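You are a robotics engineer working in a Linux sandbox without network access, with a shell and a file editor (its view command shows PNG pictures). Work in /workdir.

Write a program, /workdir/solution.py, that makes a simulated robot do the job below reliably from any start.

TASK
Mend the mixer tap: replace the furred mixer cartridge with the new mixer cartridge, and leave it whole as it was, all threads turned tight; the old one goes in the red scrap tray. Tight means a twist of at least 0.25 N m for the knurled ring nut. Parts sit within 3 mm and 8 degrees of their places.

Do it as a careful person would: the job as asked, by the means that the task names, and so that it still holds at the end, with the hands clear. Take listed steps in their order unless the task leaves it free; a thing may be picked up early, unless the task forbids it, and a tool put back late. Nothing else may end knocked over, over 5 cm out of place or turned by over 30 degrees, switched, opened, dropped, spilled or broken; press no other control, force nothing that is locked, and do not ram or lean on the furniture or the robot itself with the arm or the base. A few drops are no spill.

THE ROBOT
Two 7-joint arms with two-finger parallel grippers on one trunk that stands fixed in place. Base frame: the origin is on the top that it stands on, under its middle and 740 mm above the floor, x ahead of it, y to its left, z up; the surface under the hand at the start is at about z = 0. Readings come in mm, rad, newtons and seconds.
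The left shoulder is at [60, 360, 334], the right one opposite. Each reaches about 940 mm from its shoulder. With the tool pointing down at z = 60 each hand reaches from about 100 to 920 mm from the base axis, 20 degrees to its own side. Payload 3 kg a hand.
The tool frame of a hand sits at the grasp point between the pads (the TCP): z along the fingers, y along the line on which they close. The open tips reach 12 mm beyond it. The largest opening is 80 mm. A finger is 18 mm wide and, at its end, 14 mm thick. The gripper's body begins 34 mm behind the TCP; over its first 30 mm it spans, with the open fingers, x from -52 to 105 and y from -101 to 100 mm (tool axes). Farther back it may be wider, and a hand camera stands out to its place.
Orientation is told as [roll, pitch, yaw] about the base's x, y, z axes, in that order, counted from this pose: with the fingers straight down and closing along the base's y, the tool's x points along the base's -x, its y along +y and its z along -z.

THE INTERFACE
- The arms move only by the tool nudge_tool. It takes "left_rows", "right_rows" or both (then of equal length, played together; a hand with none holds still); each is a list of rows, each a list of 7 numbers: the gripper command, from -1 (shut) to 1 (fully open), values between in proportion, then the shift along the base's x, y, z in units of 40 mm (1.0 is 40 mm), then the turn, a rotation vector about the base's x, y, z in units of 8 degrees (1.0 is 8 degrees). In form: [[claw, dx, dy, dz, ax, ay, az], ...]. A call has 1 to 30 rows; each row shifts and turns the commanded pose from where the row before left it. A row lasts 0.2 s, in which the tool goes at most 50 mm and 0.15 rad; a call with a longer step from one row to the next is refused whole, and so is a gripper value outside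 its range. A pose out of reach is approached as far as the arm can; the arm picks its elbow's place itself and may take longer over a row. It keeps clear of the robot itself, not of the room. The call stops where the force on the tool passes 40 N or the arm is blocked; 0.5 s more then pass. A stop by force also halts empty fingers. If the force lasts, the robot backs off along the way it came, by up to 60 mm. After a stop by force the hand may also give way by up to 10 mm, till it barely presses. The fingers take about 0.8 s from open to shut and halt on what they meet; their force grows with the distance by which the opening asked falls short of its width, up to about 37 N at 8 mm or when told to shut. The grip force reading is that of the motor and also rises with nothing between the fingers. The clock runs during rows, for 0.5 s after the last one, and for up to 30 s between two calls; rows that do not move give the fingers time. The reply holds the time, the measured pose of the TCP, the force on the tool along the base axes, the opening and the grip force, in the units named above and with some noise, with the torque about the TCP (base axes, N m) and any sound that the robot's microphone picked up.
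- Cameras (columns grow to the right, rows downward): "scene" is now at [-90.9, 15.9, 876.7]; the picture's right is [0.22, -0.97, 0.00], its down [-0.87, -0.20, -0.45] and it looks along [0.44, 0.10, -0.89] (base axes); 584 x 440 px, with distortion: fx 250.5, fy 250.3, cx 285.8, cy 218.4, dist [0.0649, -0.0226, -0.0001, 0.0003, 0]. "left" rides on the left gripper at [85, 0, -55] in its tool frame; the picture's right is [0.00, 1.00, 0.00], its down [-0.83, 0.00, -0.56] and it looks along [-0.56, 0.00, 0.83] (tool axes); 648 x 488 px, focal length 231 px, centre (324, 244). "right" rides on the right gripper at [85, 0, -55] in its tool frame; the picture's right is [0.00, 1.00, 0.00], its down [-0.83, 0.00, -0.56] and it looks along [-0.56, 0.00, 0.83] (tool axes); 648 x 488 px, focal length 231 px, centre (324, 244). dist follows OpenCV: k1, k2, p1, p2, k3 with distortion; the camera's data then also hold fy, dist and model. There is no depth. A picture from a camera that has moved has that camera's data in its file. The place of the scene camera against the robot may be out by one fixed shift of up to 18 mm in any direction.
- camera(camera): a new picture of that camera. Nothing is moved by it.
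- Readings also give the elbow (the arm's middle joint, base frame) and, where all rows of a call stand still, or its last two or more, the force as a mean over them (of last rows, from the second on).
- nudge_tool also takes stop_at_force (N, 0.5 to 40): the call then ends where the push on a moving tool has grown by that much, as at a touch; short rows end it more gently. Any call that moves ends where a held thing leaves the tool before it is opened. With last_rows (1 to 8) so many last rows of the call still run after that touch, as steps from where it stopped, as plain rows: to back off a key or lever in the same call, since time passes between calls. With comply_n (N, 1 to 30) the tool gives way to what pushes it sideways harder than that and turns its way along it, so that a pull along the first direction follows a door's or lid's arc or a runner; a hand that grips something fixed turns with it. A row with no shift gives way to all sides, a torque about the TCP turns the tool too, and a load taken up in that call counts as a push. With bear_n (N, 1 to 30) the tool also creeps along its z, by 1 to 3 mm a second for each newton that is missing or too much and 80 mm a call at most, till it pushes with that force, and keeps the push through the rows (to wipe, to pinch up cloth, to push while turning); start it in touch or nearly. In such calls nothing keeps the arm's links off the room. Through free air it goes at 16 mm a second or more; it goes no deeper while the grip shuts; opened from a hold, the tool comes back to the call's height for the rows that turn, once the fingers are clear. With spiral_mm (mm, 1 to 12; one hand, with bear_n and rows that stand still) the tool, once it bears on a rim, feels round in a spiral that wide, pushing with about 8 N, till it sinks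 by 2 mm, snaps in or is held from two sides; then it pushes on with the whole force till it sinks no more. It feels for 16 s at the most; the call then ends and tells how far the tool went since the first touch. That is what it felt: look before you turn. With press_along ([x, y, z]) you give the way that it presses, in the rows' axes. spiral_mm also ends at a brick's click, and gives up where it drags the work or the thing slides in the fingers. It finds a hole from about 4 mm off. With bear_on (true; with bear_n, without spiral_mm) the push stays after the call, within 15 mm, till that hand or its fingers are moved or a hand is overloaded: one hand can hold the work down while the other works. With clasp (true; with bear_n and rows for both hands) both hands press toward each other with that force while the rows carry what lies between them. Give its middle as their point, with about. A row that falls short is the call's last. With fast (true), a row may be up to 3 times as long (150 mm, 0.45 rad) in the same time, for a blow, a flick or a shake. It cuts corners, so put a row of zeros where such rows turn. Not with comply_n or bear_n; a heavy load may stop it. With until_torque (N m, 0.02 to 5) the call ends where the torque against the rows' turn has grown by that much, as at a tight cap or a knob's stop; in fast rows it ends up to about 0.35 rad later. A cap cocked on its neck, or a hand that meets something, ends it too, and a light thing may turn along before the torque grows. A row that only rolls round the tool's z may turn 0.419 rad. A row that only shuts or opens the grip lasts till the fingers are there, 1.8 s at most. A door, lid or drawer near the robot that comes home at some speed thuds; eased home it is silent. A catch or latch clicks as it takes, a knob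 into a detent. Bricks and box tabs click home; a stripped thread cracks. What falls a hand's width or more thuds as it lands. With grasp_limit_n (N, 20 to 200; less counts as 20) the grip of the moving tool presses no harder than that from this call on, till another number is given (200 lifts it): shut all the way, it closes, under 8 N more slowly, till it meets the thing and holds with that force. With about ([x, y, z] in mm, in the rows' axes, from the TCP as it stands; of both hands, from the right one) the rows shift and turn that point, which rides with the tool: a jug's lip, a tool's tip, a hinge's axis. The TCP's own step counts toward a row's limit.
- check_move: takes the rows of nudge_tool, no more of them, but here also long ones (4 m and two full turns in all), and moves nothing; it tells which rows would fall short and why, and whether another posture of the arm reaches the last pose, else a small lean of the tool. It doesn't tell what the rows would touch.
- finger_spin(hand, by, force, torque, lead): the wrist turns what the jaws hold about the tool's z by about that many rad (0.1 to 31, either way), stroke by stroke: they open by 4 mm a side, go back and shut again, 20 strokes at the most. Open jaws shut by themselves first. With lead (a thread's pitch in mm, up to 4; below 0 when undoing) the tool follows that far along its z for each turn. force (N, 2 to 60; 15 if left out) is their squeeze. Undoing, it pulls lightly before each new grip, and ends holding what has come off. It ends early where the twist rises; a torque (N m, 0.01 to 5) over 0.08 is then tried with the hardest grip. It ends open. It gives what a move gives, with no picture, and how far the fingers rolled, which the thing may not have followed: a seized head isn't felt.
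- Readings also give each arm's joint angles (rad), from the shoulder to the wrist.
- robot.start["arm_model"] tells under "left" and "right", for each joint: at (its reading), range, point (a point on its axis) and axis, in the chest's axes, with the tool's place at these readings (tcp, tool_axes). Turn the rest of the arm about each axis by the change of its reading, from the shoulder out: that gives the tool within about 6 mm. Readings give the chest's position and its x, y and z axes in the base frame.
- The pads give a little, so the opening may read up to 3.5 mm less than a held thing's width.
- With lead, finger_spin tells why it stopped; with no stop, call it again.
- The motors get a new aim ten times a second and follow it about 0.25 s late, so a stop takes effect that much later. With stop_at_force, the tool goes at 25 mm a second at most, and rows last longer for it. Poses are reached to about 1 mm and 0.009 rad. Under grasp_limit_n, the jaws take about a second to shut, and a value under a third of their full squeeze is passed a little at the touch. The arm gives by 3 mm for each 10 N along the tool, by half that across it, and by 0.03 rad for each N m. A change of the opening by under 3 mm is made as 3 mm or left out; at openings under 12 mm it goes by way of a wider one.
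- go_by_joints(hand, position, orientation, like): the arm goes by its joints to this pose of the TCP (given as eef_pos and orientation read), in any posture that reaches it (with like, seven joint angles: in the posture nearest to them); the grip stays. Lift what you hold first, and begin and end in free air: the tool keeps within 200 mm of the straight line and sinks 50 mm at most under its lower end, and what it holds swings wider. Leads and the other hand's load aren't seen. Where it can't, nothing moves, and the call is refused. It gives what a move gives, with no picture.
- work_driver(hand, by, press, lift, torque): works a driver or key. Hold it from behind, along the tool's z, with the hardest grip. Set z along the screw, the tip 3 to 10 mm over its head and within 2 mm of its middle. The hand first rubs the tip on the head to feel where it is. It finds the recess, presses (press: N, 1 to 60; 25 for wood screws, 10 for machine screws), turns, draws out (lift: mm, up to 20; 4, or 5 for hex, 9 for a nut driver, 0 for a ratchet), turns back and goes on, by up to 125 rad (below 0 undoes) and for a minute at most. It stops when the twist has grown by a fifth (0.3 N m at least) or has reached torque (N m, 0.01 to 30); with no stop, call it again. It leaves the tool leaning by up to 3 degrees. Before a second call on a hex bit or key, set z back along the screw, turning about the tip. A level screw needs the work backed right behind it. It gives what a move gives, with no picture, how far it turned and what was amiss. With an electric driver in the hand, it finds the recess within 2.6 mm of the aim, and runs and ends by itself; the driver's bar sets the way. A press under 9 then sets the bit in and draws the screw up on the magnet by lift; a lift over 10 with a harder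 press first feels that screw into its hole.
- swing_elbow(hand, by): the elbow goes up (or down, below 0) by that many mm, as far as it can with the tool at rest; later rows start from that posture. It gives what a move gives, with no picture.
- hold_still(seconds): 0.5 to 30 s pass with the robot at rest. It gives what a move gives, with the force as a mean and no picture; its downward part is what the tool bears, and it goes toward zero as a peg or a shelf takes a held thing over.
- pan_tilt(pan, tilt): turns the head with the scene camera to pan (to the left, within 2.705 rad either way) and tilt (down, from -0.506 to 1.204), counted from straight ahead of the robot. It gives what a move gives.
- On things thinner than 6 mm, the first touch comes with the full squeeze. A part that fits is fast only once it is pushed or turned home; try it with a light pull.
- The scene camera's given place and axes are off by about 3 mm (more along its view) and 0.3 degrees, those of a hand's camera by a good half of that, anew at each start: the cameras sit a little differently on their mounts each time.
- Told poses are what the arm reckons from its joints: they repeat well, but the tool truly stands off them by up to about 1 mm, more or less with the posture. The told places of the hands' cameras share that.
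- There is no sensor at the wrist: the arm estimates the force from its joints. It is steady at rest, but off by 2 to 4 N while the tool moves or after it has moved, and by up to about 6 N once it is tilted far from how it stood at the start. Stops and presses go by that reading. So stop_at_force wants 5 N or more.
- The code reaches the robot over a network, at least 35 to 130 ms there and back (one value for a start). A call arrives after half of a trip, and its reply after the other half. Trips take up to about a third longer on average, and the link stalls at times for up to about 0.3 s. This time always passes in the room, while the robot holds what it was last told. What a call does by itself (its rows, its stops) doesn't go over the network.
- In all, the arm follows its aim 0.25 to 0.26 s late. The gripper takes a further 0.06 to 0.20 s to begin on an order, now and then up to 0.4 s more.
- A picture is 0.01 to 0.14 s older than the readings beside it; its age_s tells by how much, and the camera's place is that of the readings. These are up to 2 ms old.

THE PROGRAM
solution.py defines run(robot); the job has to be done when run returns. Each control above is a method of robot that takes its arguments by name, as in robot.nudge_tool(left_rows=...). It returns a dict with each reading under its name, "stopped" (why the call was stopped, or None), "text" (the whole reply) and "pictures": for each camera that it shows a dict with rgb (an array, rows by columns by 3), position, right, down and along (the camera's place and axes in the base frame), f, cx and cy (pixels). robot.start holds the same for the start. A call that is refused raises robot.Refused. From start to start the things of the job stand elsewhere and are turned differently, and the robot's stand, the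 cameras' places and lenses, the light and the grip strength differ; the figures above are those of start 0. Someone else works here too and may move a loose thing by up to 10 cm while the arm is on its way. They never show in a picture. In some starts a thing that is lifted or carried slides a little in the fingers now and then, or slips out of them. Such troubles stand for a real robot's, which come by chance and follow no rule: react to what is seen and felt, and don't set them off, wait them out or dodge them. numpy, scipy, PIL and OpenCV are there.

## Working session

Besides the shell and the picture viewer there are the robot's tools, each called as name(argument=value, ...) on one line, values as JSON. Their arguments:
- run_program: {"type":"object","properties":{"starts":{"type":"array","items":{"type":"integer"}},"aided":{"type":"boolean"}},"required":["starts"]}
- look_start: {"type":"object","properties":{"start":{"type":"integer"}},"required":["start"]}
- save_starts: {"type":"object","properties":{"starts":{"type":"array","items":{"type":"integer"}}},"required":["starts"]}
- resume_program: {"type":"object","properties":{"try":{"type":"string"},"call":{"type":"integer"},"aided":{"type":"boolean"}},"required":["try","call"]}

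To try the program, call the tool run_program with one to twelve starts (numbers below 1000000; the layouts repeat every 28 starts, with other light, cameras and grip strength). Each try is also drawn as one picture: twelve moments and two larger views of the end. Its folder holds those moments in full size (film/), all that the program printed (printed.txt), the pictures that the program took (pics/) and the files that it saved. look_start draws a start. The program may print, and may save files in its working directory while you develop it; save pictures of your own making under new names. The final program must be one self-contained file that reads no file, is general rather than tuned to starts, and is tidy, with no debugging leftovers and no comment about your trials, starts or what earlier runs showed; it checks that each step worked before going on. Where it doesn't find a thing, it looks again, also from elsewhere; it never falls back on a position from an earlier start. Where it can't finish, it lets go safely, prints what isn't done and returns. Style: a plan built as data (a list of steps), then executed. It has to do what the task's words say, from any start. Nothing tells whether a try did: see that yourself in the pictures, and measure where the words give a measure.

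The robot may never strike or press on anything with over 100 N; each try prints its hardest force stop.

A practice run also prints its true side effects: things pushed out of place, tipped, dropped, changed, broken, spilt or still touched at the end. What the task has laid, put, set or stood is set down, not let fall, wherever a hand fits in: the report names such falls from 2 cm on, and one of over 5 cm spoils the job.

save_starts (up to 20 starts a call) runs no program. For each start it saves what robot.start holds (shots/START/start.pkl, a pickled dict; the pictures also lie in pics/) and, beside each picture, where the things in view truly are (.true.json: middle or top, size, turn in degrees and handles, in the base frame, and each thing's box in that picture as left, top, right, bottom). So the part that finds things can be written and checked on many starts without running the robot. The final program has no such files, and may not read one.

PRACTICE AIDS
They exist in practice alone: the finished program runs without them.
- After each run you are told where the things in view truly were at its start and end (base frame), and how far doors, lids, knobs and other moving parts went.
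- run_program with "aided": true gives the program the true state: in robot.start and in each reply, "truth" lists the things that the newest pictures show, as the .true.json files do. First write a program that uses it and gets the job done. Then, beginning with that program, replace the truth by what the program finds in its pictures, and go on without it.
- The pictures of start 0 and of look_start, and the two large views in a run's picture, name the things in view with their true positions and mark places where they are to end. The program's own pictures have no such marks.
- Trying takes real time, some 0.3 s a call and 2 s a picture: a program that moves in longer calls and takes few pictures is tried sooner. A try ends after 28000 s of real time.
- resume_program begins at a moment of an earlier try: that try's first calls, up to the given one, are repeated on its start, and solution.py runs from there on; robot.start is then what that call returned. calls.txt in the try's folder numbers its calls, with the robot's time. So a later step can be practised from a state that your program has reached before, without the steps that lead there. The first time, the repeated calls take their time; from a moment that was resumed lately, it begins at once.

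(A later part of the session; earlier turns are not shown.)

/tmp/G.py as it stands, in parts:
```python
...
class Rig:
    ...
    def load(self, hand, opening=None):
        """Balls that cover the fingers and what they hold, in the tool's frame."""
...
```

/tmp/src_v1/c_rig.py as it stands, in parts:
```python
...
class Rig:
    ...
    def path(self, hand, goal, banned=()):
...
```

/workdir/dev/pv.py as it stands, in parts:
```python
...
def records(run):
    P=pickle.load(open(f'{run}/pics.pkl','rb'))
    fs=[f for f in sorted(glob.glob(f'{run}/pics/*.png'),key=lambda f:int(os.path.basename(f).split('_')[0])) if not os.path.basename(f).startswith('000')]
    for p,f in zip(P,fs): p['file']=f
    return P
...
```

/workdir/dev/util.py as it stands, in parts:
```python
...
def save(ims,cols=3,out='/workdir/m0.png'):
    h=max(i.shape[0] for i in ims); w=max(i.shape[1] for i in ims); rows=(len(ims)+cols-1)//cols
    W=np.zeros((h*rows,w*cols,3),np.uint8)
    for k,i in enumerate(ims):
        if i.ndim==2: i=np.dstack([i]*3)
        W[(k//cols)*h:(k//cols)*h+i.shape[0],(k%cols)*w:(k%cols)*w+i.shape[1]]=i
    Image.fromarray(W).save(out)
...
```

```bash
cd /workdir; sed -n '/put the lever on/,$p' runs/040_start59/log.txt | sed -n '/>> put_on/,$p' | grep "^#" | cut -c1-150 | sed -n '8,52p'; n=$(grep -n "passed its limit" runs/040_start58/log.txt | cut -d: -f1); head -$n runs/040_start58/log.txt | grep ===== | tail -1; sed -n "$((n-14)),$((n+8))p" runs/040_start58/log.txt | cut -c1-220
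```

```text
#547 nudge r g0 d[-0.62  0.15  0.29] r[-0.01 -0.05  0.11] n1  -> t847.9 p[110.3 193.1 175.3] o[  0.29  -0.52 151.89] F[ 2.6 -1.7 -1.7] M0.01 w47.5  
#548 nudge r g0 d[ 0.1   0.21 -0.13] r[ 0.02 -0.07  0.11] n1  -> t848.7 p[110.3 193.1 175.2] o[  0.29  -0.52 151.89] F[ 2.7 -1.6 -1.8] M0.01 w47.5  
#549 nudge r g0 d[  0.     0.   -30.12] r[0. 0. 0.] n8 stop_at_force=7.0 -> t850.2 p[110.6 193.7 164.9] o[  0.29  -0.52 151.89] F[ 1.4 -1.8 -0.4] M-0.
#550 nudge r g0 d[  0.     0.   -19.82] r[0. 0. 0.] n5 stop_at_force=7.0 -> t851.3 p[110.7 193.6 164.8] o[  0.29  -0.52 151.89] F[ 2.5 -1.2  0.2] M-0.
#551 nudge r g0 d[ 0.25 -0.12 -1.36] r[0. 0. 0.] n1  -> t852.1 p[110.8 193.5 164.7] o[  0.29  -0.52 151.89] F[ 2.4 -1.7  2.3] M-0.05 w47.5  
#552 nudge r g0 d[ 0.24 -0.17 -0.94] r[0. 0. 0.] n1  -> t852.9 p[111.  193.4 164.5] o[  0.29  -0.52 151.89] F[ 2.4 -2.8  4.9] M-0.04 w47.5  
#553 nudge r g0 d[ 0.24 -0.28 -0.6 ] r[0. 0. 0.] n1  -> t853.7 p[111.  192.9 161.8] o[  0.23  -0.52 151.89] F[ 2.1  1.3 -2.3] M0.08 w47.5  
#554 nudge r g0 d[ 0.21  0.13 -1.5 ] r[0. 0. 0.] n1  -> t854.5 p[111.  192.7 160.4] o[  0.29  -0.52 151.89] F[ 1.7  0.4 -2.1] M0.0 w47.5  
#555 nudge r g0 d[ 0.17  0.04 -1.5 ] r[0. 0. 0.] n1  -> t855.3 p[111.2 192.9 158.8] o[  0.29  -0.52 151.89] F[ 2.4 -0.1 -2.9] M-0.02 w47.5  
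#556 nudge r g0 d[ 0.24 -0.01 -1.5 ] r[0. 0. 0.] n1  -> t856.1 p[111.3 193.  157.1] o[  0.29  -0.52 151.89] F[ 1.1 -0.7 -2.2] M-0.03 w47.5  
#557 nudge r g0 d[ 0.11 -0.07 -1.5 ] r[0. 0. 0.] n1  -> t856.9 p[111.2 193.  155.5] o[  0.29  -0.52 151.89] F[ 0.8 -1.7 -2.1] M-0.09 w47.5  
#558 nudge r g0 d[ 0.08 -0.17 -1.5 ] r[0. 0. 0.] n1  -> t857.7 p[111.2 193.  154.1] o[  0.29  -0.52 151.89] F[ 1.4 -0.2 -1.7] M-0.04 w47.5  
#559 nudge r g0 d[ 0.14 -0.02 -1.5 ] r[0. 0. 0.] n1  -> t858.5 p[111.7 192.9 152.7] o[  0.29  -0.57 152.01] F[ 0.   0.1 -0.5] M-0.07 w47.5  
#560 nudge r g0 d[ 0.    0.01 -1.5 ] r[0. 0. 0.] n1  -> t859.3 p[111.7 192.9 151.4] o[  0.23  -0.52 151.89] F[ 1.3 -0.7 -1.9] M-0.15 w47.5  
#561 nudge r g0 d[ 0.13 -0.07 -1.5 ] r[0. 0. 0.] n1  -> t860.1 p[111.6 193.  149.8] o[  0.29  -0.52 151.89] F[ 0.7 -0.5 -1.1] M-0.04 w47.5  
#562 nudge r g0 d[ 0.07 -0.05 -1.5 ] r[0. 0. 0.] n1  -> t860.9 p[111.6 193.1 149.7] o[  0.23  -0.52 151.89] F[ 0.9 -0.9  2. ] M-0.04 w47.5  
#563 nudge r g0 d[ 0.09 -0.09 -1.  ] r[0. 0. 0.] n1  -> t861.7 p[111.7 193.1 149.6] o[  0.11  -0.57 152.01] F[-1.2  0.8  4.4] M-0.04 w47.5  
#564 nudge r g0 d[-0.12  0.08 -0.6 ] r[0. 0. 0.] n1  -> t862.5 p[111.7 193.  149.6] o[  0.11  -0.57 152.01] F[-1.1  0.6  4.4] M-0.03 w47.5  
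#565 nudge r g0 d[-0.11  0.06 -0.6 ] r[0. 0. 0.] n1  -> t863.3 p[111.7 193.1 149.6] o[  0.11  -0.57 151.89] F[ 0.5 -3.   7.3] M-0.03 w47.5  
#566 nudge r g0 d[0. 0. 0.] r[0. 0. 2.] n1  -> t864.1 p[111.5 193.4 149.6] o[  0.    -0.52 153.9 ] F[ 0.2 -2.7  5.6] M0.05 w47.5  
#567 nudge r g0 d[0. 0. 0.] r[0. 0. 2.] n1  -> t864.9 p[111.4 193.2 149.6] o[  0.    -0.29 156.13] F[ 1.7 -0.1  5.7] M-0.01 w47.5  
#568 nudge r g0 d[0. 0. 0.] r[0. 0. 2.] n1  -> t865.7 p[111.4 193.2 149.6] o[  0.    -0.23 157.79] F[-0.6 -0.3  6.3] M-0.25 w47.5  
#569 nudge r g0 d[0. 0. 0.] r[0. 0. 2.] n1  -> t866.5 p[111.4 193.2 149.6] o[  0.11  -0.11 159.4 ] F[ 1.  -0.1  6.1] M-0.31 w47.5  
#570 nudge r g0 d[0. 0. 0.] r[ 0.  0. -4.] n1  -> t867.3 p[111.4 193.2 149.6] o[ -0.11  -0.11 156.42] F[ 0.2 -0.6  6.2] M0.04 w47.5  
#571 nudge r g0 d[0. 0. 0.] r[ 0.  0. -4.] n1  -> t868.1 p[111.6 193.4 149.6] o[  0.23  -0.4  152.06] F[ 2.8 -3.5  6.5] M0.02 w47.5  
#572 nudge r g0 d[0. 0. 0.] r[ 0.  0. -2.] n1  -> t868.9 p[111.5 193.4 149.6] o[ -0.11  -0.4  150.4 ] F[1.3 0.4 5.8] M-0.07 w47.5  
#573 nudge r g0 d[0. 0. 0.] r[ 0.  0. -2.] n1  -> t869.7 p[111.4 193.2 149.6] o[ -0.11  -0.29 148.4 ] F[ 1.5 -1.8  6.4] M-0.04 w47.5  
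#574 nudge r g0 d[0. 0. 0.] r[ 0.  0. -2.] n1  -> t870.5 p[111.4 193.2 149.6] o[ -0.23  -0.29 146.79] F[-1.   0.4  6. ] M0.19 w47.5  
#575 nudge r g0 d[0. 0. 0.] r[ 0.  0. -2.] n1  -> t871.3 p[111.4 193.2 149.6] o[  0.    -0.4  145.02] F[ 1.6 -0.7  5.9] M0.24 w47.5  
#576 nudge r g0 d[0. 0. 0.] r[0. 0. 4.] n1  -> t872.1 p[111.4 193.3 149.6] o[  0.17  -0.17 148.28] F[-0.7 -1.4  4.6] M-0.03 w47.5  
#577 nudge r g0 d[0. 0. 0.] r[0. 0. 4.] n1  -> t872.9 p[111.3 193.2 149.6] o[ -0.11  -0.17 152.01] F[ 2.1 -0.4  7.3] M-0.03 w47.5  
#578 nudge r g0 d[ 0.    0.   -4.52] r[0. 0. 0.] n2 stop_at_force=7.0 -> t874.0 p[111.1 193.2 149.6] o[  0.    -0.17 152.01] F[ 2.5 -0.7  1.6] M-0.07 
#579 nudge r g0 d[ 0.25 -0.07 -1.5 ] r[0. 0. 0.] n1  -> t874.8 p[111.7 193.  149.6] o[  0.    -0.17 152.01] F[1.8 2.1 2.8] M-0.03 w47.5  
#580 nudge r g0 d[ 0.18  0.21 -1.44] r[0. 0. 0.] n1  -> t875.6 p[111.7 193.  149.6] o[  0.    -0.17 152.06] F[ 0.5 -1.7  5.8] M-0.03 w47.5  
#581 nudge r g0 d[ 0.05 -0.17 -0.84] r[0. 0. 0.] n1  -> t876.5 p[111.7 193.1 149.6] o[  0.    -0.17 152.06] F[ 0.3 -2.6  8. ] M-0.02 w47.5  
#582 nudge r g0 d[ 0.03 -0.26 -0.6 ] r[0. 0. 0.] n1  -> t877.3 p[111.7 193.2 149.6] o[ -0.11  -0.29 152.06] F[ 0.4 -0.3  9.2] M-0.03 w47.5  
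#583 nudge r g0 d[ 0.04 -0.03 -0.6 ] r[0. 0. 0.] n1  -> t878.0 p[111.7 193.1 149.6] o[ -0.11  -0.29 152.06] F[ 0.5 -0.4  9.3] M-0.03 w47.5  
#584 nudge r g0 d[ 0.05 -0.04 -0.6 ] r[0. 0. 0.] n1  -> t878.9 p[111.7 193.2 149.6] o[ -0.17  -0.29 152.06] F[ 0.3 -1.3 11.4] M-0.03 w47.5  
#585 nudge r g72 d[0. 0. 0.] r[0. 0. 0.] n1  -> t880.7 p[111.7 193.  149.5] o[ -0.11  -0.17 152.06] F[3.8 0.  1.2] M0.03 w71.3  
#586 nudge r g72 d[ 0.   0.  40.5] r[0. 0. 0.] n3  -> t881.9 p[112.3 191.7 184.7] o[  0.23   0.   152.01] F[ 2.1 -0.2 -0.5] M-0.15 w71.3  
#587 PIC right 
#588 nudge r g72 d[ 0.   0.  30.3] r[0. 0. 0.] n2  -> t883.4 p[111.8 192.6 215.2] o[  0.23  -0.11 152.12] F[2.2 0.1 0. ] M-0.22 w71.3  
#589 go_by l  -> t885.7 p[-51.6 665.  779.4] o[ 0.    0.   64.11] F[ 1.7 -1.2 -1. ] M0.12 w79.9 q[-1.85 -0.2  -0.05  1.   -0.01  2.34 -0.79] 
#590 go_by r  -> t887.7 p[481.6  39.1 340.3] o[  0.     0.29 106.63] F[2.5 0.8 0.1] M-0.11 w71.3 q[ 0.74  0.09  0.02  1.93 -0.01  1.12 -1.1 ] 
#591 go_by r  -> t890.0 p[ 615.6 -212.   433.2] o[-0.11  0.69 74.48] F[ 1.3 -1.3 -1.1] M0.03 w71.3 q[ 0.46  0.04 -0.2   1.76 -0.01  1.35 -1.04] 
===== take the stop ring off
#61 nudge r g0 d[0. 0. 0.] r[0. 0. 0.] n1  -> t108.2 p[133.7 178.7 140. ] o[ 0.17 -0.17 70.99] F[ 0.7 -2.1  0.2] M0.05 w23.0  
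#62 nudge r g0 d[ 0.  0. 40.] r[0. 0. 0.] n11  -> t111.0 p[133.5 179.9 179.5] o[ 0.17 -0.29 70.99] F[-1.4 -1.1 -0.7] M0.01 w23.0  
#63 nudge r g0 d[ 0.   0.  35.5] r[0. 0. 0.] n2  -> t112.1 p[133.3 179.  215. ] o[ 0.17 -0.29 70.99] F[-0.4 -2.1 -1.6] M-0.09 w23.0  
>> park
#64 nudge r g0 d[ 306.95 -309.38 -132.  ] r[-0.12 -0.01 48.96] n23  -> t120.6 p[ 439.1 -131.1   84.2] o[ -0.11   0.29 120.09] F[-0.1  1.1  1.4] M0.13 w23.0  
    get_to True right side -60 lean 0 merit 31 at [440.0 -130.0 0.0 h0.0 t0.0] 0.1s
#66 PIC right 
      fit [439.0 -130.8 71.2 h-119.9 t0.5] -> [439.0 -130.3 71.7 h-117.0 t0.5] q0.84 
      fit [439.0 -130.8 67.2 h-119.9 t0.5] -> [439.8 -132.0 68.8 h-121.6 t0.5] q0.29 
      fit [439.0 -130.8 63.2 h-119.9 t0.5] -> [440.3 -132.4 64.1 h-117.4 t0.5] q0.38 
      fit [439.0 -130.8 59.2 h-119.9 t0.5] -> [438.9 -129.8 61.3 h-120.4 t0.5] q0.39 
    sight_held in hand [-0.82 -0.26 12.48]  0.6s
>> set_down
#67 nudge r g0 d[  0.66   0.14 -41.72] r[ 0.14  0.29 -2.99] n3  -> t122.7 p[ 440.7 -131.    42.1] o[  0.29  -0.23 117.28] F[ 0.3 -1.4  1.7] M0.18 w23.0  
#68 nudge r g0 d[  0.     0.   -36.62] r[0. 0. 0.] n10 stop_at_force=7.0 -> t125.3 p[ 440.3 -130.6   12.7] o[  0.11  -0.11 117.23] F[-1.1 -1.2  1.2] M-0.1 w23.0  STOP stopped in row 10 (right hand): the force on the tool
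#69 nudge r g0 d[ 0.    0.   -7.22] r[0. 0. 0.] n2 stop_at_force=7.0 -> t126.5 p[ 440.5 -130.4   12.6] o[  0.11  -0.11 117.28] F[ 0.5 -1.4  0.6] M0.01 w23.0  STOP stopped in row 2 (right hand): the force on the tool chan
#70 nudge r g47 d[0. 0. 0.] r[0. 0. 0.] n1  -> t127.7 p[ 440.6 -130.4   12.7] o[  0.11  -0.11 117.28] F[-1.9 -1.1  0.8] M0.17 w46.8  
#71 nudge r g41 d[0. 0. 0.] r[0. 0. 0.] n1  -> t128.7 p[ 440.6 -130.4   12.7] o[  0.11  -0.11 117.28] F[-2.  -1.   0.6] M0.17 w40.9  
#72 nudge r g47 d[0. 0. 0.] r[0. 0. 0.] n1  -> t129.7 p[ 440.7 -130.4   12.7] o[  0.11  -0.11 117.28] F[ 0.4 -1.5 -0.7] M0.13 w46.8  
#73 nudge r g47 d[  0.     0.   109.78] r[0. 0. 0.] n6  -> t131.6 p[ 440.2 -131.1  121.8] o[  0.11  -0.11 117.28] F[-1.2 -1.8  0.8] M-0.23 w46.8  
#74 PIC right 
      search [440.5 -129.5 0.0 h-122.0 t0.0] s1.22
      fit [440.0 -130.0 0.0 h-120.0 t0.0] -> [440.3 -129.5 0.0 h-118.4 t0.0] q0.98 
```

```bash
cd /workdir; for r in 61 72 73 76; do echo "=========== $r"; grep -n "FAILED" runs/040_start$r/log.txt | while IFS=: read n rest; do sed -n "$((n-9)),$((n))p" runs/040_start$r/log.txt | cut -c1-170; sed -n "$n,\$p" runs/040_start$r/log.txt | sed -n '2,/=====/p' | grep -E "examine|>>" | cut -c1-150; echo ...; done; done
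```

```text
=========== 61
#49 nudge r g66 d[0. 0. 0.] r[0. 0. 0.] n1  -> t87.8 p[280.3 170.9  15.6] o[-1.03 -1.09 52.43] F[ 0.3 -0.8 -0.8] M-0.13 w65.4  
#50 nudge r g72 d[0. 0. 0.] r[0. 0. 0.] n1  -> t88.8 p[280.2 171.   15.5] o[-1.09 -1.09 52.43] F[ 0.1 -0.2 -1. ] M-0.15 w71.4  
#51 nudge r g72 d[  0.     0.   110.27] r[0. 0. 0.] n6  -> t90.5 p[279.8 170.4 124.9] o[-1.03 -1.09 52.43] F[ 0.9 -0.2 -3.2] M-0.07 w71.4  
#52 PIC right 
      search [300.0 193.8 0.0 h63.8 t0.0] s0.71
      fit [280.0 170.0 0.0 h90.0 t0.0] -> [280.0 170.0 0.0 h90.0 t0.0] q0.00 
      fit [300.0 193.8 0.0 h63.8 t0.0] -> [300.8 192.5 0.0 h67.6 t0.0] q0.09 
      fit [300.0 193.8 0.0 h59.8 t0.0] -> [301.3 191.5 0.0 h63.7 t0.0] q0.12 
      fit [300.0 193.8 0.0 h67.8 t0.0] -> [300.8 192.6 0.0 h67.5 t0.0] q0.10 
FAILED Failure('the lever is not to be seen') ['lay_aside:1902', 'park:1556', 'sight:1249']
>> recover lever
    examine near [280.0 170.0 0.0 h0.0 t0.0] -> [317.0 220.6 42.7 h78.2 t89.8] up0.00 score 0.89 39.4s
    examine near [300.0 200.0 0.0 h0.0 t0.0] -> [315.7 221.5 29.3 h-86.4 t4.0] up-1.00 score 1.60 24.0s
>> pick_up lever
>> hand_over
>> park
>> set_down
...
=========== 72
    sight [440.0 -168.9 0.0 h120.0 t0.0] moved 0.4  0.1s
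#308 nudge r g72 d[-0.09 -0.37 -0.48] r[ 0.03  0.07 -0.07] n1  -> t517.3 p[ 440.2 -169.3   37.2] o[-0.06 -0.11  0.11] F[0.8 0.3 0.9] M0.03 w72.7  
#309 nudge r g72 d[-0.15  0.23  0.18] r[ 0.03  0.07 -0.07] n1  -> t518.1 p[ 440.2 -169.3   37.4] o[-0.06 -0.11  0.11] F[0.9 0.2 1. ] M0.01 w72.7  
#310 nudge r g72 d[-0.15  0.23  0.06] r[ 0.03  0.07 -0.07] n1  -> t518.9 p[ 439.5 -168.6   38.6] o[ 0.    0.29 -0.4 ] F[-0.3 -0.4  0.8] M-0.18 w72.7  
#311 nudge r g72 d[ 0.27 -0.19 -0.66] r[-0.   -0.17  0.24] n1  -> t519.7 p[ 439.8 -168.9   37.2] o[-0.11 -0.11  0.11] F[ 0.1 -0.7  1.9] M-0.2 w72.7  
#312 nudge r g72 d[  0.    0.  -19.2] r[0. 0. 0.] n5 stop_at_force=9 -> t521.4 p[ 440.  -169.    18.4] o[-0.11 -0.11  0.11] F[1.1 1.2 1.9] M-0.11 w72.7  
#313 nudge r g0 d[0. 0. 0.] r[0. 0. 0.] n1  -> t523.1 p[ 439.9 -169.1   18.5] o[ 0.   -0.11  0.11] F[0.9 1.2 1.8] M-0.1 w48.4  
#314 nudge r g0 d[ 0.   0.  14.5] r[0. 0. 0.] n4  -> t524.5 p[ 440.  -169.1   32.9] o[ 0.   -0.11  0.11] F[ 0.7 -0.6  0.2] M0.01 w48.4  
#315 nudge r g0 d[ 0.   0.  55.1] r[0. 0. 0.] n3  -> t525.7 p[ 440.  -169.4   87.9] o[0.   0.   0.11] F[ 1.5 -0.9  0.6] M-0.03 w31.7  STOP stopped in row 3 (right hand): 
FAILED Failure('the nut has left the fingers') ['install:1919', 'fetch:1576', 'pick_up:1480', 'rise:1433', 'move:891', 'push_on:882', 'step:875', 'call:842']
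>> recover nut
    examine near [440.0 -169.4 0.0 h0.0 t0.0] -> [435.3 -132.1 -1.6 h-1.4 t0.8] up1.00 score 1.93 10.6s
...
    get_to True right side -40 lean 0 merit 23 at [435.3 -132.1 0.0 h-1.4 t0.0] 0.1s
#338 PIC right 
      search [434.7 -131.5 0.0 h-1.4 t0.0] s1.20
      fit [435.3 -132.1 0.0 h-1.4 t0.0] -> [434.9 -131.9 0.0 h-1.4 t0.0] q0.97 
      fit [434.7 -131.5 0.0 h-1.4 t0.0] -> [434.9 -131.9 0.0 h-1.4 t0.0] q0.97 
    sight [434.9 -131.9 0.0 h-1.4 t0.0] moved 0.5  0.4s
#339 nudge r g72 d[  0.    0.  -90.5] r[0. 0. 0.] n23 stop_at_force=9 -> t580.4 p[ 435.  -131.9   38.4] o[  0.     0.17 138.48] F[ 1.4 -1.2  1.1] M0.02 w72.2  
#340 PIC right 
      fit [434.9 -131.9 0.0 h-1.4 t0.0] -> [430.9 -133.3 0.0 h-1.4 t0.0] q0.07 
FAILED Failure('the nut is not to be seen') ['install:1919', 'fetch:1576', 'pick_up:1470', 'line_up:1428', 'sight:1249']
...
=========== 73
      fit [539.4 49.5 0.0 h29.5 t0.0] -> [540.0 49.5 0.0 h30.3 t0.0] q0.72 
      fit [539.4 49.5 0.0 h25.5 t0.0] -> [540.0 49.5 0.0 h26.9 t0.0] q0.67 
      fit [539.4 49.5 0.0 h33.5 t0.0] -> [540.0 49.5 0.0 h30.3 t0.0] q0.72 
    sight [540.0 49.5 0.0 h30.3 t0.0] moved 0.1  4.0s
#468 nudge l g72 d[  0.    0.  -71.8] r[0. 0. 0.] n18 stop_at_force=9 -> t717.7 p[539.5  49.3  55.1] o[  -0.11    0.11 -111.5 ] F[ 1.  -2.2  0.8] M0.09 w71.9  
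#469 PIC left 
      fit [540.0 49.5 0.0 h30.3 t0.0] -> [541.6 51.1 0.0 h25.1 t0.0] q0.05 
      fit [540.0 49.5 0.0 h26.3 t0.0] -> [542.1 51.0 0.0 h25.4 t0.0] q0.04 
      fit [540.0 49.5 0.0 h34.3 t0.0] -> [541.7 51.1 0.0 h25.1 t0.0] q0.04 
FAILED Failure('the lever is not to be seen') ['install:1919', 'fetch:1576', 'pick_up:1470', 'line_up:1428', 'sight:1249']
...
=========== 76
    get_to True right side -100 lean 0 merit 50 at [561.2 -330.2 0.0 h55.3 t0.0] 0.2s
#456 PIC right 
      search [561.7 -331.2 0.0 h53.3 t0.0] s1.23
      fit [561.2 -330.2 0.0 h55.3 t0.0] -> [562.0 -331.2 0.0 h54.7 t0.0] q0.98 
      fit [561.7 -331.2 0.0 h53.3 t0.0] -> [562.0 -331.2 0.0 h54.6 t0.0] q0.98 
    sight [562.0 -331.2 0.0 h54.7 t0.0] moved 1.3  0.6s
#457 nudge r g47 d[  0.    0.  -92.9] r[0. 0. 0.] n24 stop_at_force=9 -> t725.3 p[ 561.4 -330.1   29.6] o[ -0.23  -0.11 135.5 ] F[ 0.2 -0.4 -1.6] M0.06 w46.8  
#458 PIC right 
      fit [562.0 -331.2 0.0 h54.7 t0.0] -> [562.0 -331.2 0.0 h54.7 t0.0] q0.00 
FAILED Failure('the ring is not to be seen') ['install:1919', 'fetch:1576', 'pick_up:1470', 'line_up:1428', 'sight:1249']
...
```

```bash
cd /workdir; sed -n '/take the lever off/,/FAILED/p' runs/040_start61/log.txt | grep -v "^      fit.*q0.[012]" | cut -c1-200 | tail -42; python - <<'E'
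import sys; sys.path.insert(0,'/workdir/dev')
from pv import *
P=records('runs/040_start61'); save([load(p['file'])['rgb'] for p in P if 36<=p['n']<=56 and p['cam']!='scene'][:4],2); print([p['n'] for p in P if 36<=p['n']<=56])
E
```

```text
#659 nudge r g0 d[-0.03  0.11 -1.5 ] r[0. 0. 0.] n1  -> t1079.3 p[134.5 173.8 154. ] o[  0.    -0.29 171.66] F[-0.4  0.8 -0.3] M0.06 w47.6  
#660 nudge r g0 d[-0.04  0.08 -1.46] r[0. 0. 0.] n1  -> t1080.1 p[134.4 173.6 152.7] o[  0.    -0.29 171.66] F[-0.1  0.7  0.1] M0.08 w47.6  
#661 nudge r g0 d[-0.01  0.07 -1.38] r[0. 0. 0.] n1  -> t1080.8 p[134.3 173.7 151.1] o[  0.    -0.29 171.66] F[0.  0.6 0. ] M0.07 w47.6  
#662 nudge r g0 d[ 0.    0.06 -1.4 ] r[0. 0. 0.] n1  -> t1081.6 p[134.3 173.8 149.9] o[  0.    -0.29 171.66] F[-0.5  0.8  0.9] M0.07 w47.6  
#663 nudge r g0 d[-0.05  0.08 -1.22] r[0. 0. 0.] n1  -> t1082.4 p[134.2 174.2 149.9] o[  0.    -0.23 171.66] F[ 1.5 -0.6  3.5] M0.03 w47.6  
#664 nudge r g0 d[ 0.15 -0.06 -0.7 ] r[0. 0. 0.] n1  -> t1083.1 p[134.2 174.1 149.9] o[  0.    -0.29 171.66] F[-0.4 -0.7  4. ] M0.03 w47.6  
#665 nudge r g0 d[-0.04 -0.07 -0.6 ] r[0. 0. 0.] n1  -> t1083.9 p[134.2 174.2 149.9] o[  0.    -0.29 171.66] F[-0.7 -1.7  6.4] M0.03 w47.6  
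#666 nudge r g0 d[-0.07 -0.17 -0.6 ] r[0. 0. 0.] n1  -> t1084.8 p[134.2 174.2 149.9] o[  0.    -0.29 171.66] F[-0.6 -1.7  6.3] M0.04 w47.6  
#667 nudge r g0 d[-0.06 -0.17 -0.6 ] r[0. 0. 0.] n1  -> t1085.5 p[134.3 174.2 149.8] o[ -0.11  -0.29 171.66] F[-0.8 -2.8  8.7] M0.03 w47.6  
#668 nudge r g0 d[0. 0. 0.] r[0. 0. 2.] n1  -> t1086.3 p[134.3 174.1 149.8] o[ -0.11  -0.17 173.61] F[ 1.3 -3.3  8. ] M0.01 w47.6  
#669 nudge r g0 d[0. 0. 0.] r[0. 0. 2.] n1  -> t1087.1 p[134.4 174.1 149.8] o[  0.17   0.   175.5 ] F[ 1.  -2.4  7.4] M-0.15 w47.6  
#670 nudge r g0 d[0. 0. 0.] r[0. 0. 2.] n1  -> t1087.8 p[134.4 174.1 149.8] o[  0.    0.  177.1] F[ 1.1 -3.   7.4] M-0.29 w47.6  
#671 nudge r g0 d[0. 0. 0.] r[0. 0. 2.] n1  -> t1088.6 p[134.4 174.1 149.8] o[  0.     0.   178.59] F[ 0.5 -3.5  7.6] M-0.49 w47.6  
#672 nudge r g0 d[0. 0. 0.] r[ 0.  0. -4.] n1  -> t1089.4 p[134.4 174.1 149.8] o[ -0.11   0.   175.67] F[ 1.4 -4.6  8.4] M-0.13 w47.6  
#673 nudge r g0 d[0. 0. 0.] r[ 0.  0. -4.] n1  -> t1090.2 p[134.3 174.2 149.8] o[  0.     0.06 172.17] F[ 2.6 -3.1  7.5] M-0.06 w47.6  
#674 nudge r g0 d[0. 0. 0.] r[ 0.  0. -2.] n1  -> t1090.9 p[134.2 174.2 149.8] o[ -0.11  -0.11 170.11] F[ 1.8 -3.7  7.4] M0.01 w47.6  
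#675 nudge r g0 d[0. 0. 0.] r[ 0.  0. -2.] n1  -> t1091.7 p[134.3 174.1 149.8] o[ -0.11   0.   168.22] F[ 3.  -3.8  7.9] M0.05 w47.6  
#676 nudge r g0 d[0. 0. 0.] r[ 0.  0. -2.] n1  -> t1092.5 p[134.4 173.9 149.8] o[  0.     0.11 166.1 ] F[ 2.9 -3.3  6.9] M0.13 w47.6  
#677 nudge r g0 d[0. 0. 0.] r[ 0.  0. -2.] n1  -> t1093.2 p[134.4 173.9 149.8] o[  0.    -0.11 164.5 ] F[ 2.7 -3.5  7.4] M0.21 w47.6  
#678 nudge r g0 d[0. 0. 0.] r[0. 0. 4.] n1  -> t1094.0 p[134.3 174.  149.8] o[ -0.11  -0.06 167.59] F[ 3.1 -2.6  7.3] M0.01 w47.6  
#679 nudge r g0 d[0. 0. 0.] r[0. 0. 4.] n1  -> t1094.7 p[134.1 174.2 149.8] o[  0.     0.11 171.6 ] F[ 3.1 -2.5  7.7] M-0.09 w47.6  
#680 nudge r g0 d[ 0.   0.  -4.2] r[0. 0. 0.] n2 stop_at_force=7.0 -> t1095.8 p[134.2 174.2 149.9] o[  0.11   0.11 171.72] F[ 1.4 -0.6  1. ] M-0.09 w47.6  STOP stopped in row 2 (right hand): the force
#681 nudge r g0 d[ 0.14 -0.06 -1.5 ] r[0. 0. 0.] n1  -> t1096.6 p[134.2 174.2 149.9] o[  0.11   0.11 171.72] F[ 1.2 -1.2  2.8] M-0.09 w47.6  
#682 nudge r g0 d[ 0.12 -0.12 -1.44] r[0. 0. 0.] n1  -> t1097.4 p[134.2 174.1 149.9] o[  0.     0.11 171.72] F[1.1 0.8 4.1] M-0.09 w47.6  
#683 nudge r g0 d[ 0.11  0.08 -1.18] r[0. 0. 0.] n1  -> t1098.1 p[134.2 174.2 149.8] o[  0.     0.11 171.72] F[ 0.8 -4.3  9.6] M-0.1 w47.6  
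#684 nudge r g0 d[ 0.08 -0.43 -0.6 ] r[0. 0. 0.] n1  -> t1098.9 p[134.3 174.2 149.8] o[ -0.11   0.11 171.72] F[ 0.8 -1.7  8.9] M-0.09 w47.6  
#685 nudge r g0 d[ 0.08 -0.17 -0.6 ] r[0. 0. 0.] n1  -> t1099.7 p[134.3 174.2 149.8] o[ -0.11   0.11 171.72] F[ 0.6 -2.6 11.2] M-0.1 w47.6  
#686 nudge r g72 d[0. 0. 0.] r[0. 0. 0.] n1  -> t1101.2 p[134.3 174.1 149.8] o[ -0.11   0.11 171.72] F[ 0.5  0.1 -0.2] M-0.08 w71.5  
>> sits lever
#687 nudge r g72 d[ 0.   0.  40.2] r[0. 0. 0.] n3  -> t1102.4 p[134.1 172.8 184.7] o[  0.23  -0.17 171.72] F[-1.6 -0.4 -0.7] M-0.07 w71.5  
#688 PIC right 
      fit [132.7 174.5 0.0 h-170.0 t0.0] -> [132.7 174.3 0.0 h-169.9 t0.0] q0.76 
    sight [132.7 174.3 0.0 h-169.9 t0.0] moved 0.2  0.1s
      fit [132.7 174.3 132.0 h-169.1 t0.0] -> [132.0 174.6 132.6 h-168.5 t0.0] q0.64 
      fit [132.7 174.3 138.0 h-169.1 t0.0] -> [132.0 174.6 132.6 h-168.5 t0.0] q0.63 
#689 nudge r g72 d[ 0.   0.  30.3] r[0. 0. 0.] n2  -> t1104.0 p[134.3 172.8 215.2] o[  0.29  -0.29 171.72] F[-0.2  0.6 -1.1] M-0.12 w71.5  
===== take the hands away
#690 go_by l  -> t1105.8 p[-51.  664.9 779.8] o[ 0.11 -0.17 64.17] F[ 0.4  0.5 -0.6] M-0.09 w71.5 q[-1.93 -0.2   0.    1.    0.    2.33 -0.8 ] 
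#691 go_by r  -> t1108.4 p[488.9  13.3 336.8] o[  0.52   1.6  121.41] F[-0.4  1.1  0.8] M-0.05 w71.5 q[ 0.46  0.07  0.27  1.97 -0.05  1.12 -1.37] 
#692 go_by r  -> t1111.5 p[ 544.1 -580.7  554.4] o[-0.69  2.41 39.71] F[ 0.2  0.8 -0.2] M0.01 w71.5 q[-0.52 -0.04  0.11  1.55 -0.04  1.65 -1.11] 
#693 go_by r  -> t1113.0 p[ 352.8 -740.9  640.9] o[-0.52  1.72  4.98] F[ 0.4 -1.   0.1] M-0.12 w71.5 q[-0.97 -0.1   0.06  1.37 -0.02  1.88 -1.  ] 
#694 go_by r  -> t1115.1 p[ -49.8 -662.8  779.4] o[ -0.11  -0.23 -64.29] F[0.4 0.  0.4] M-0.17 w71.5 q[-1.82 -0.21 -0.07  1.02 -0.02  2.33 -0.78] 
[44, 52, 55]
```

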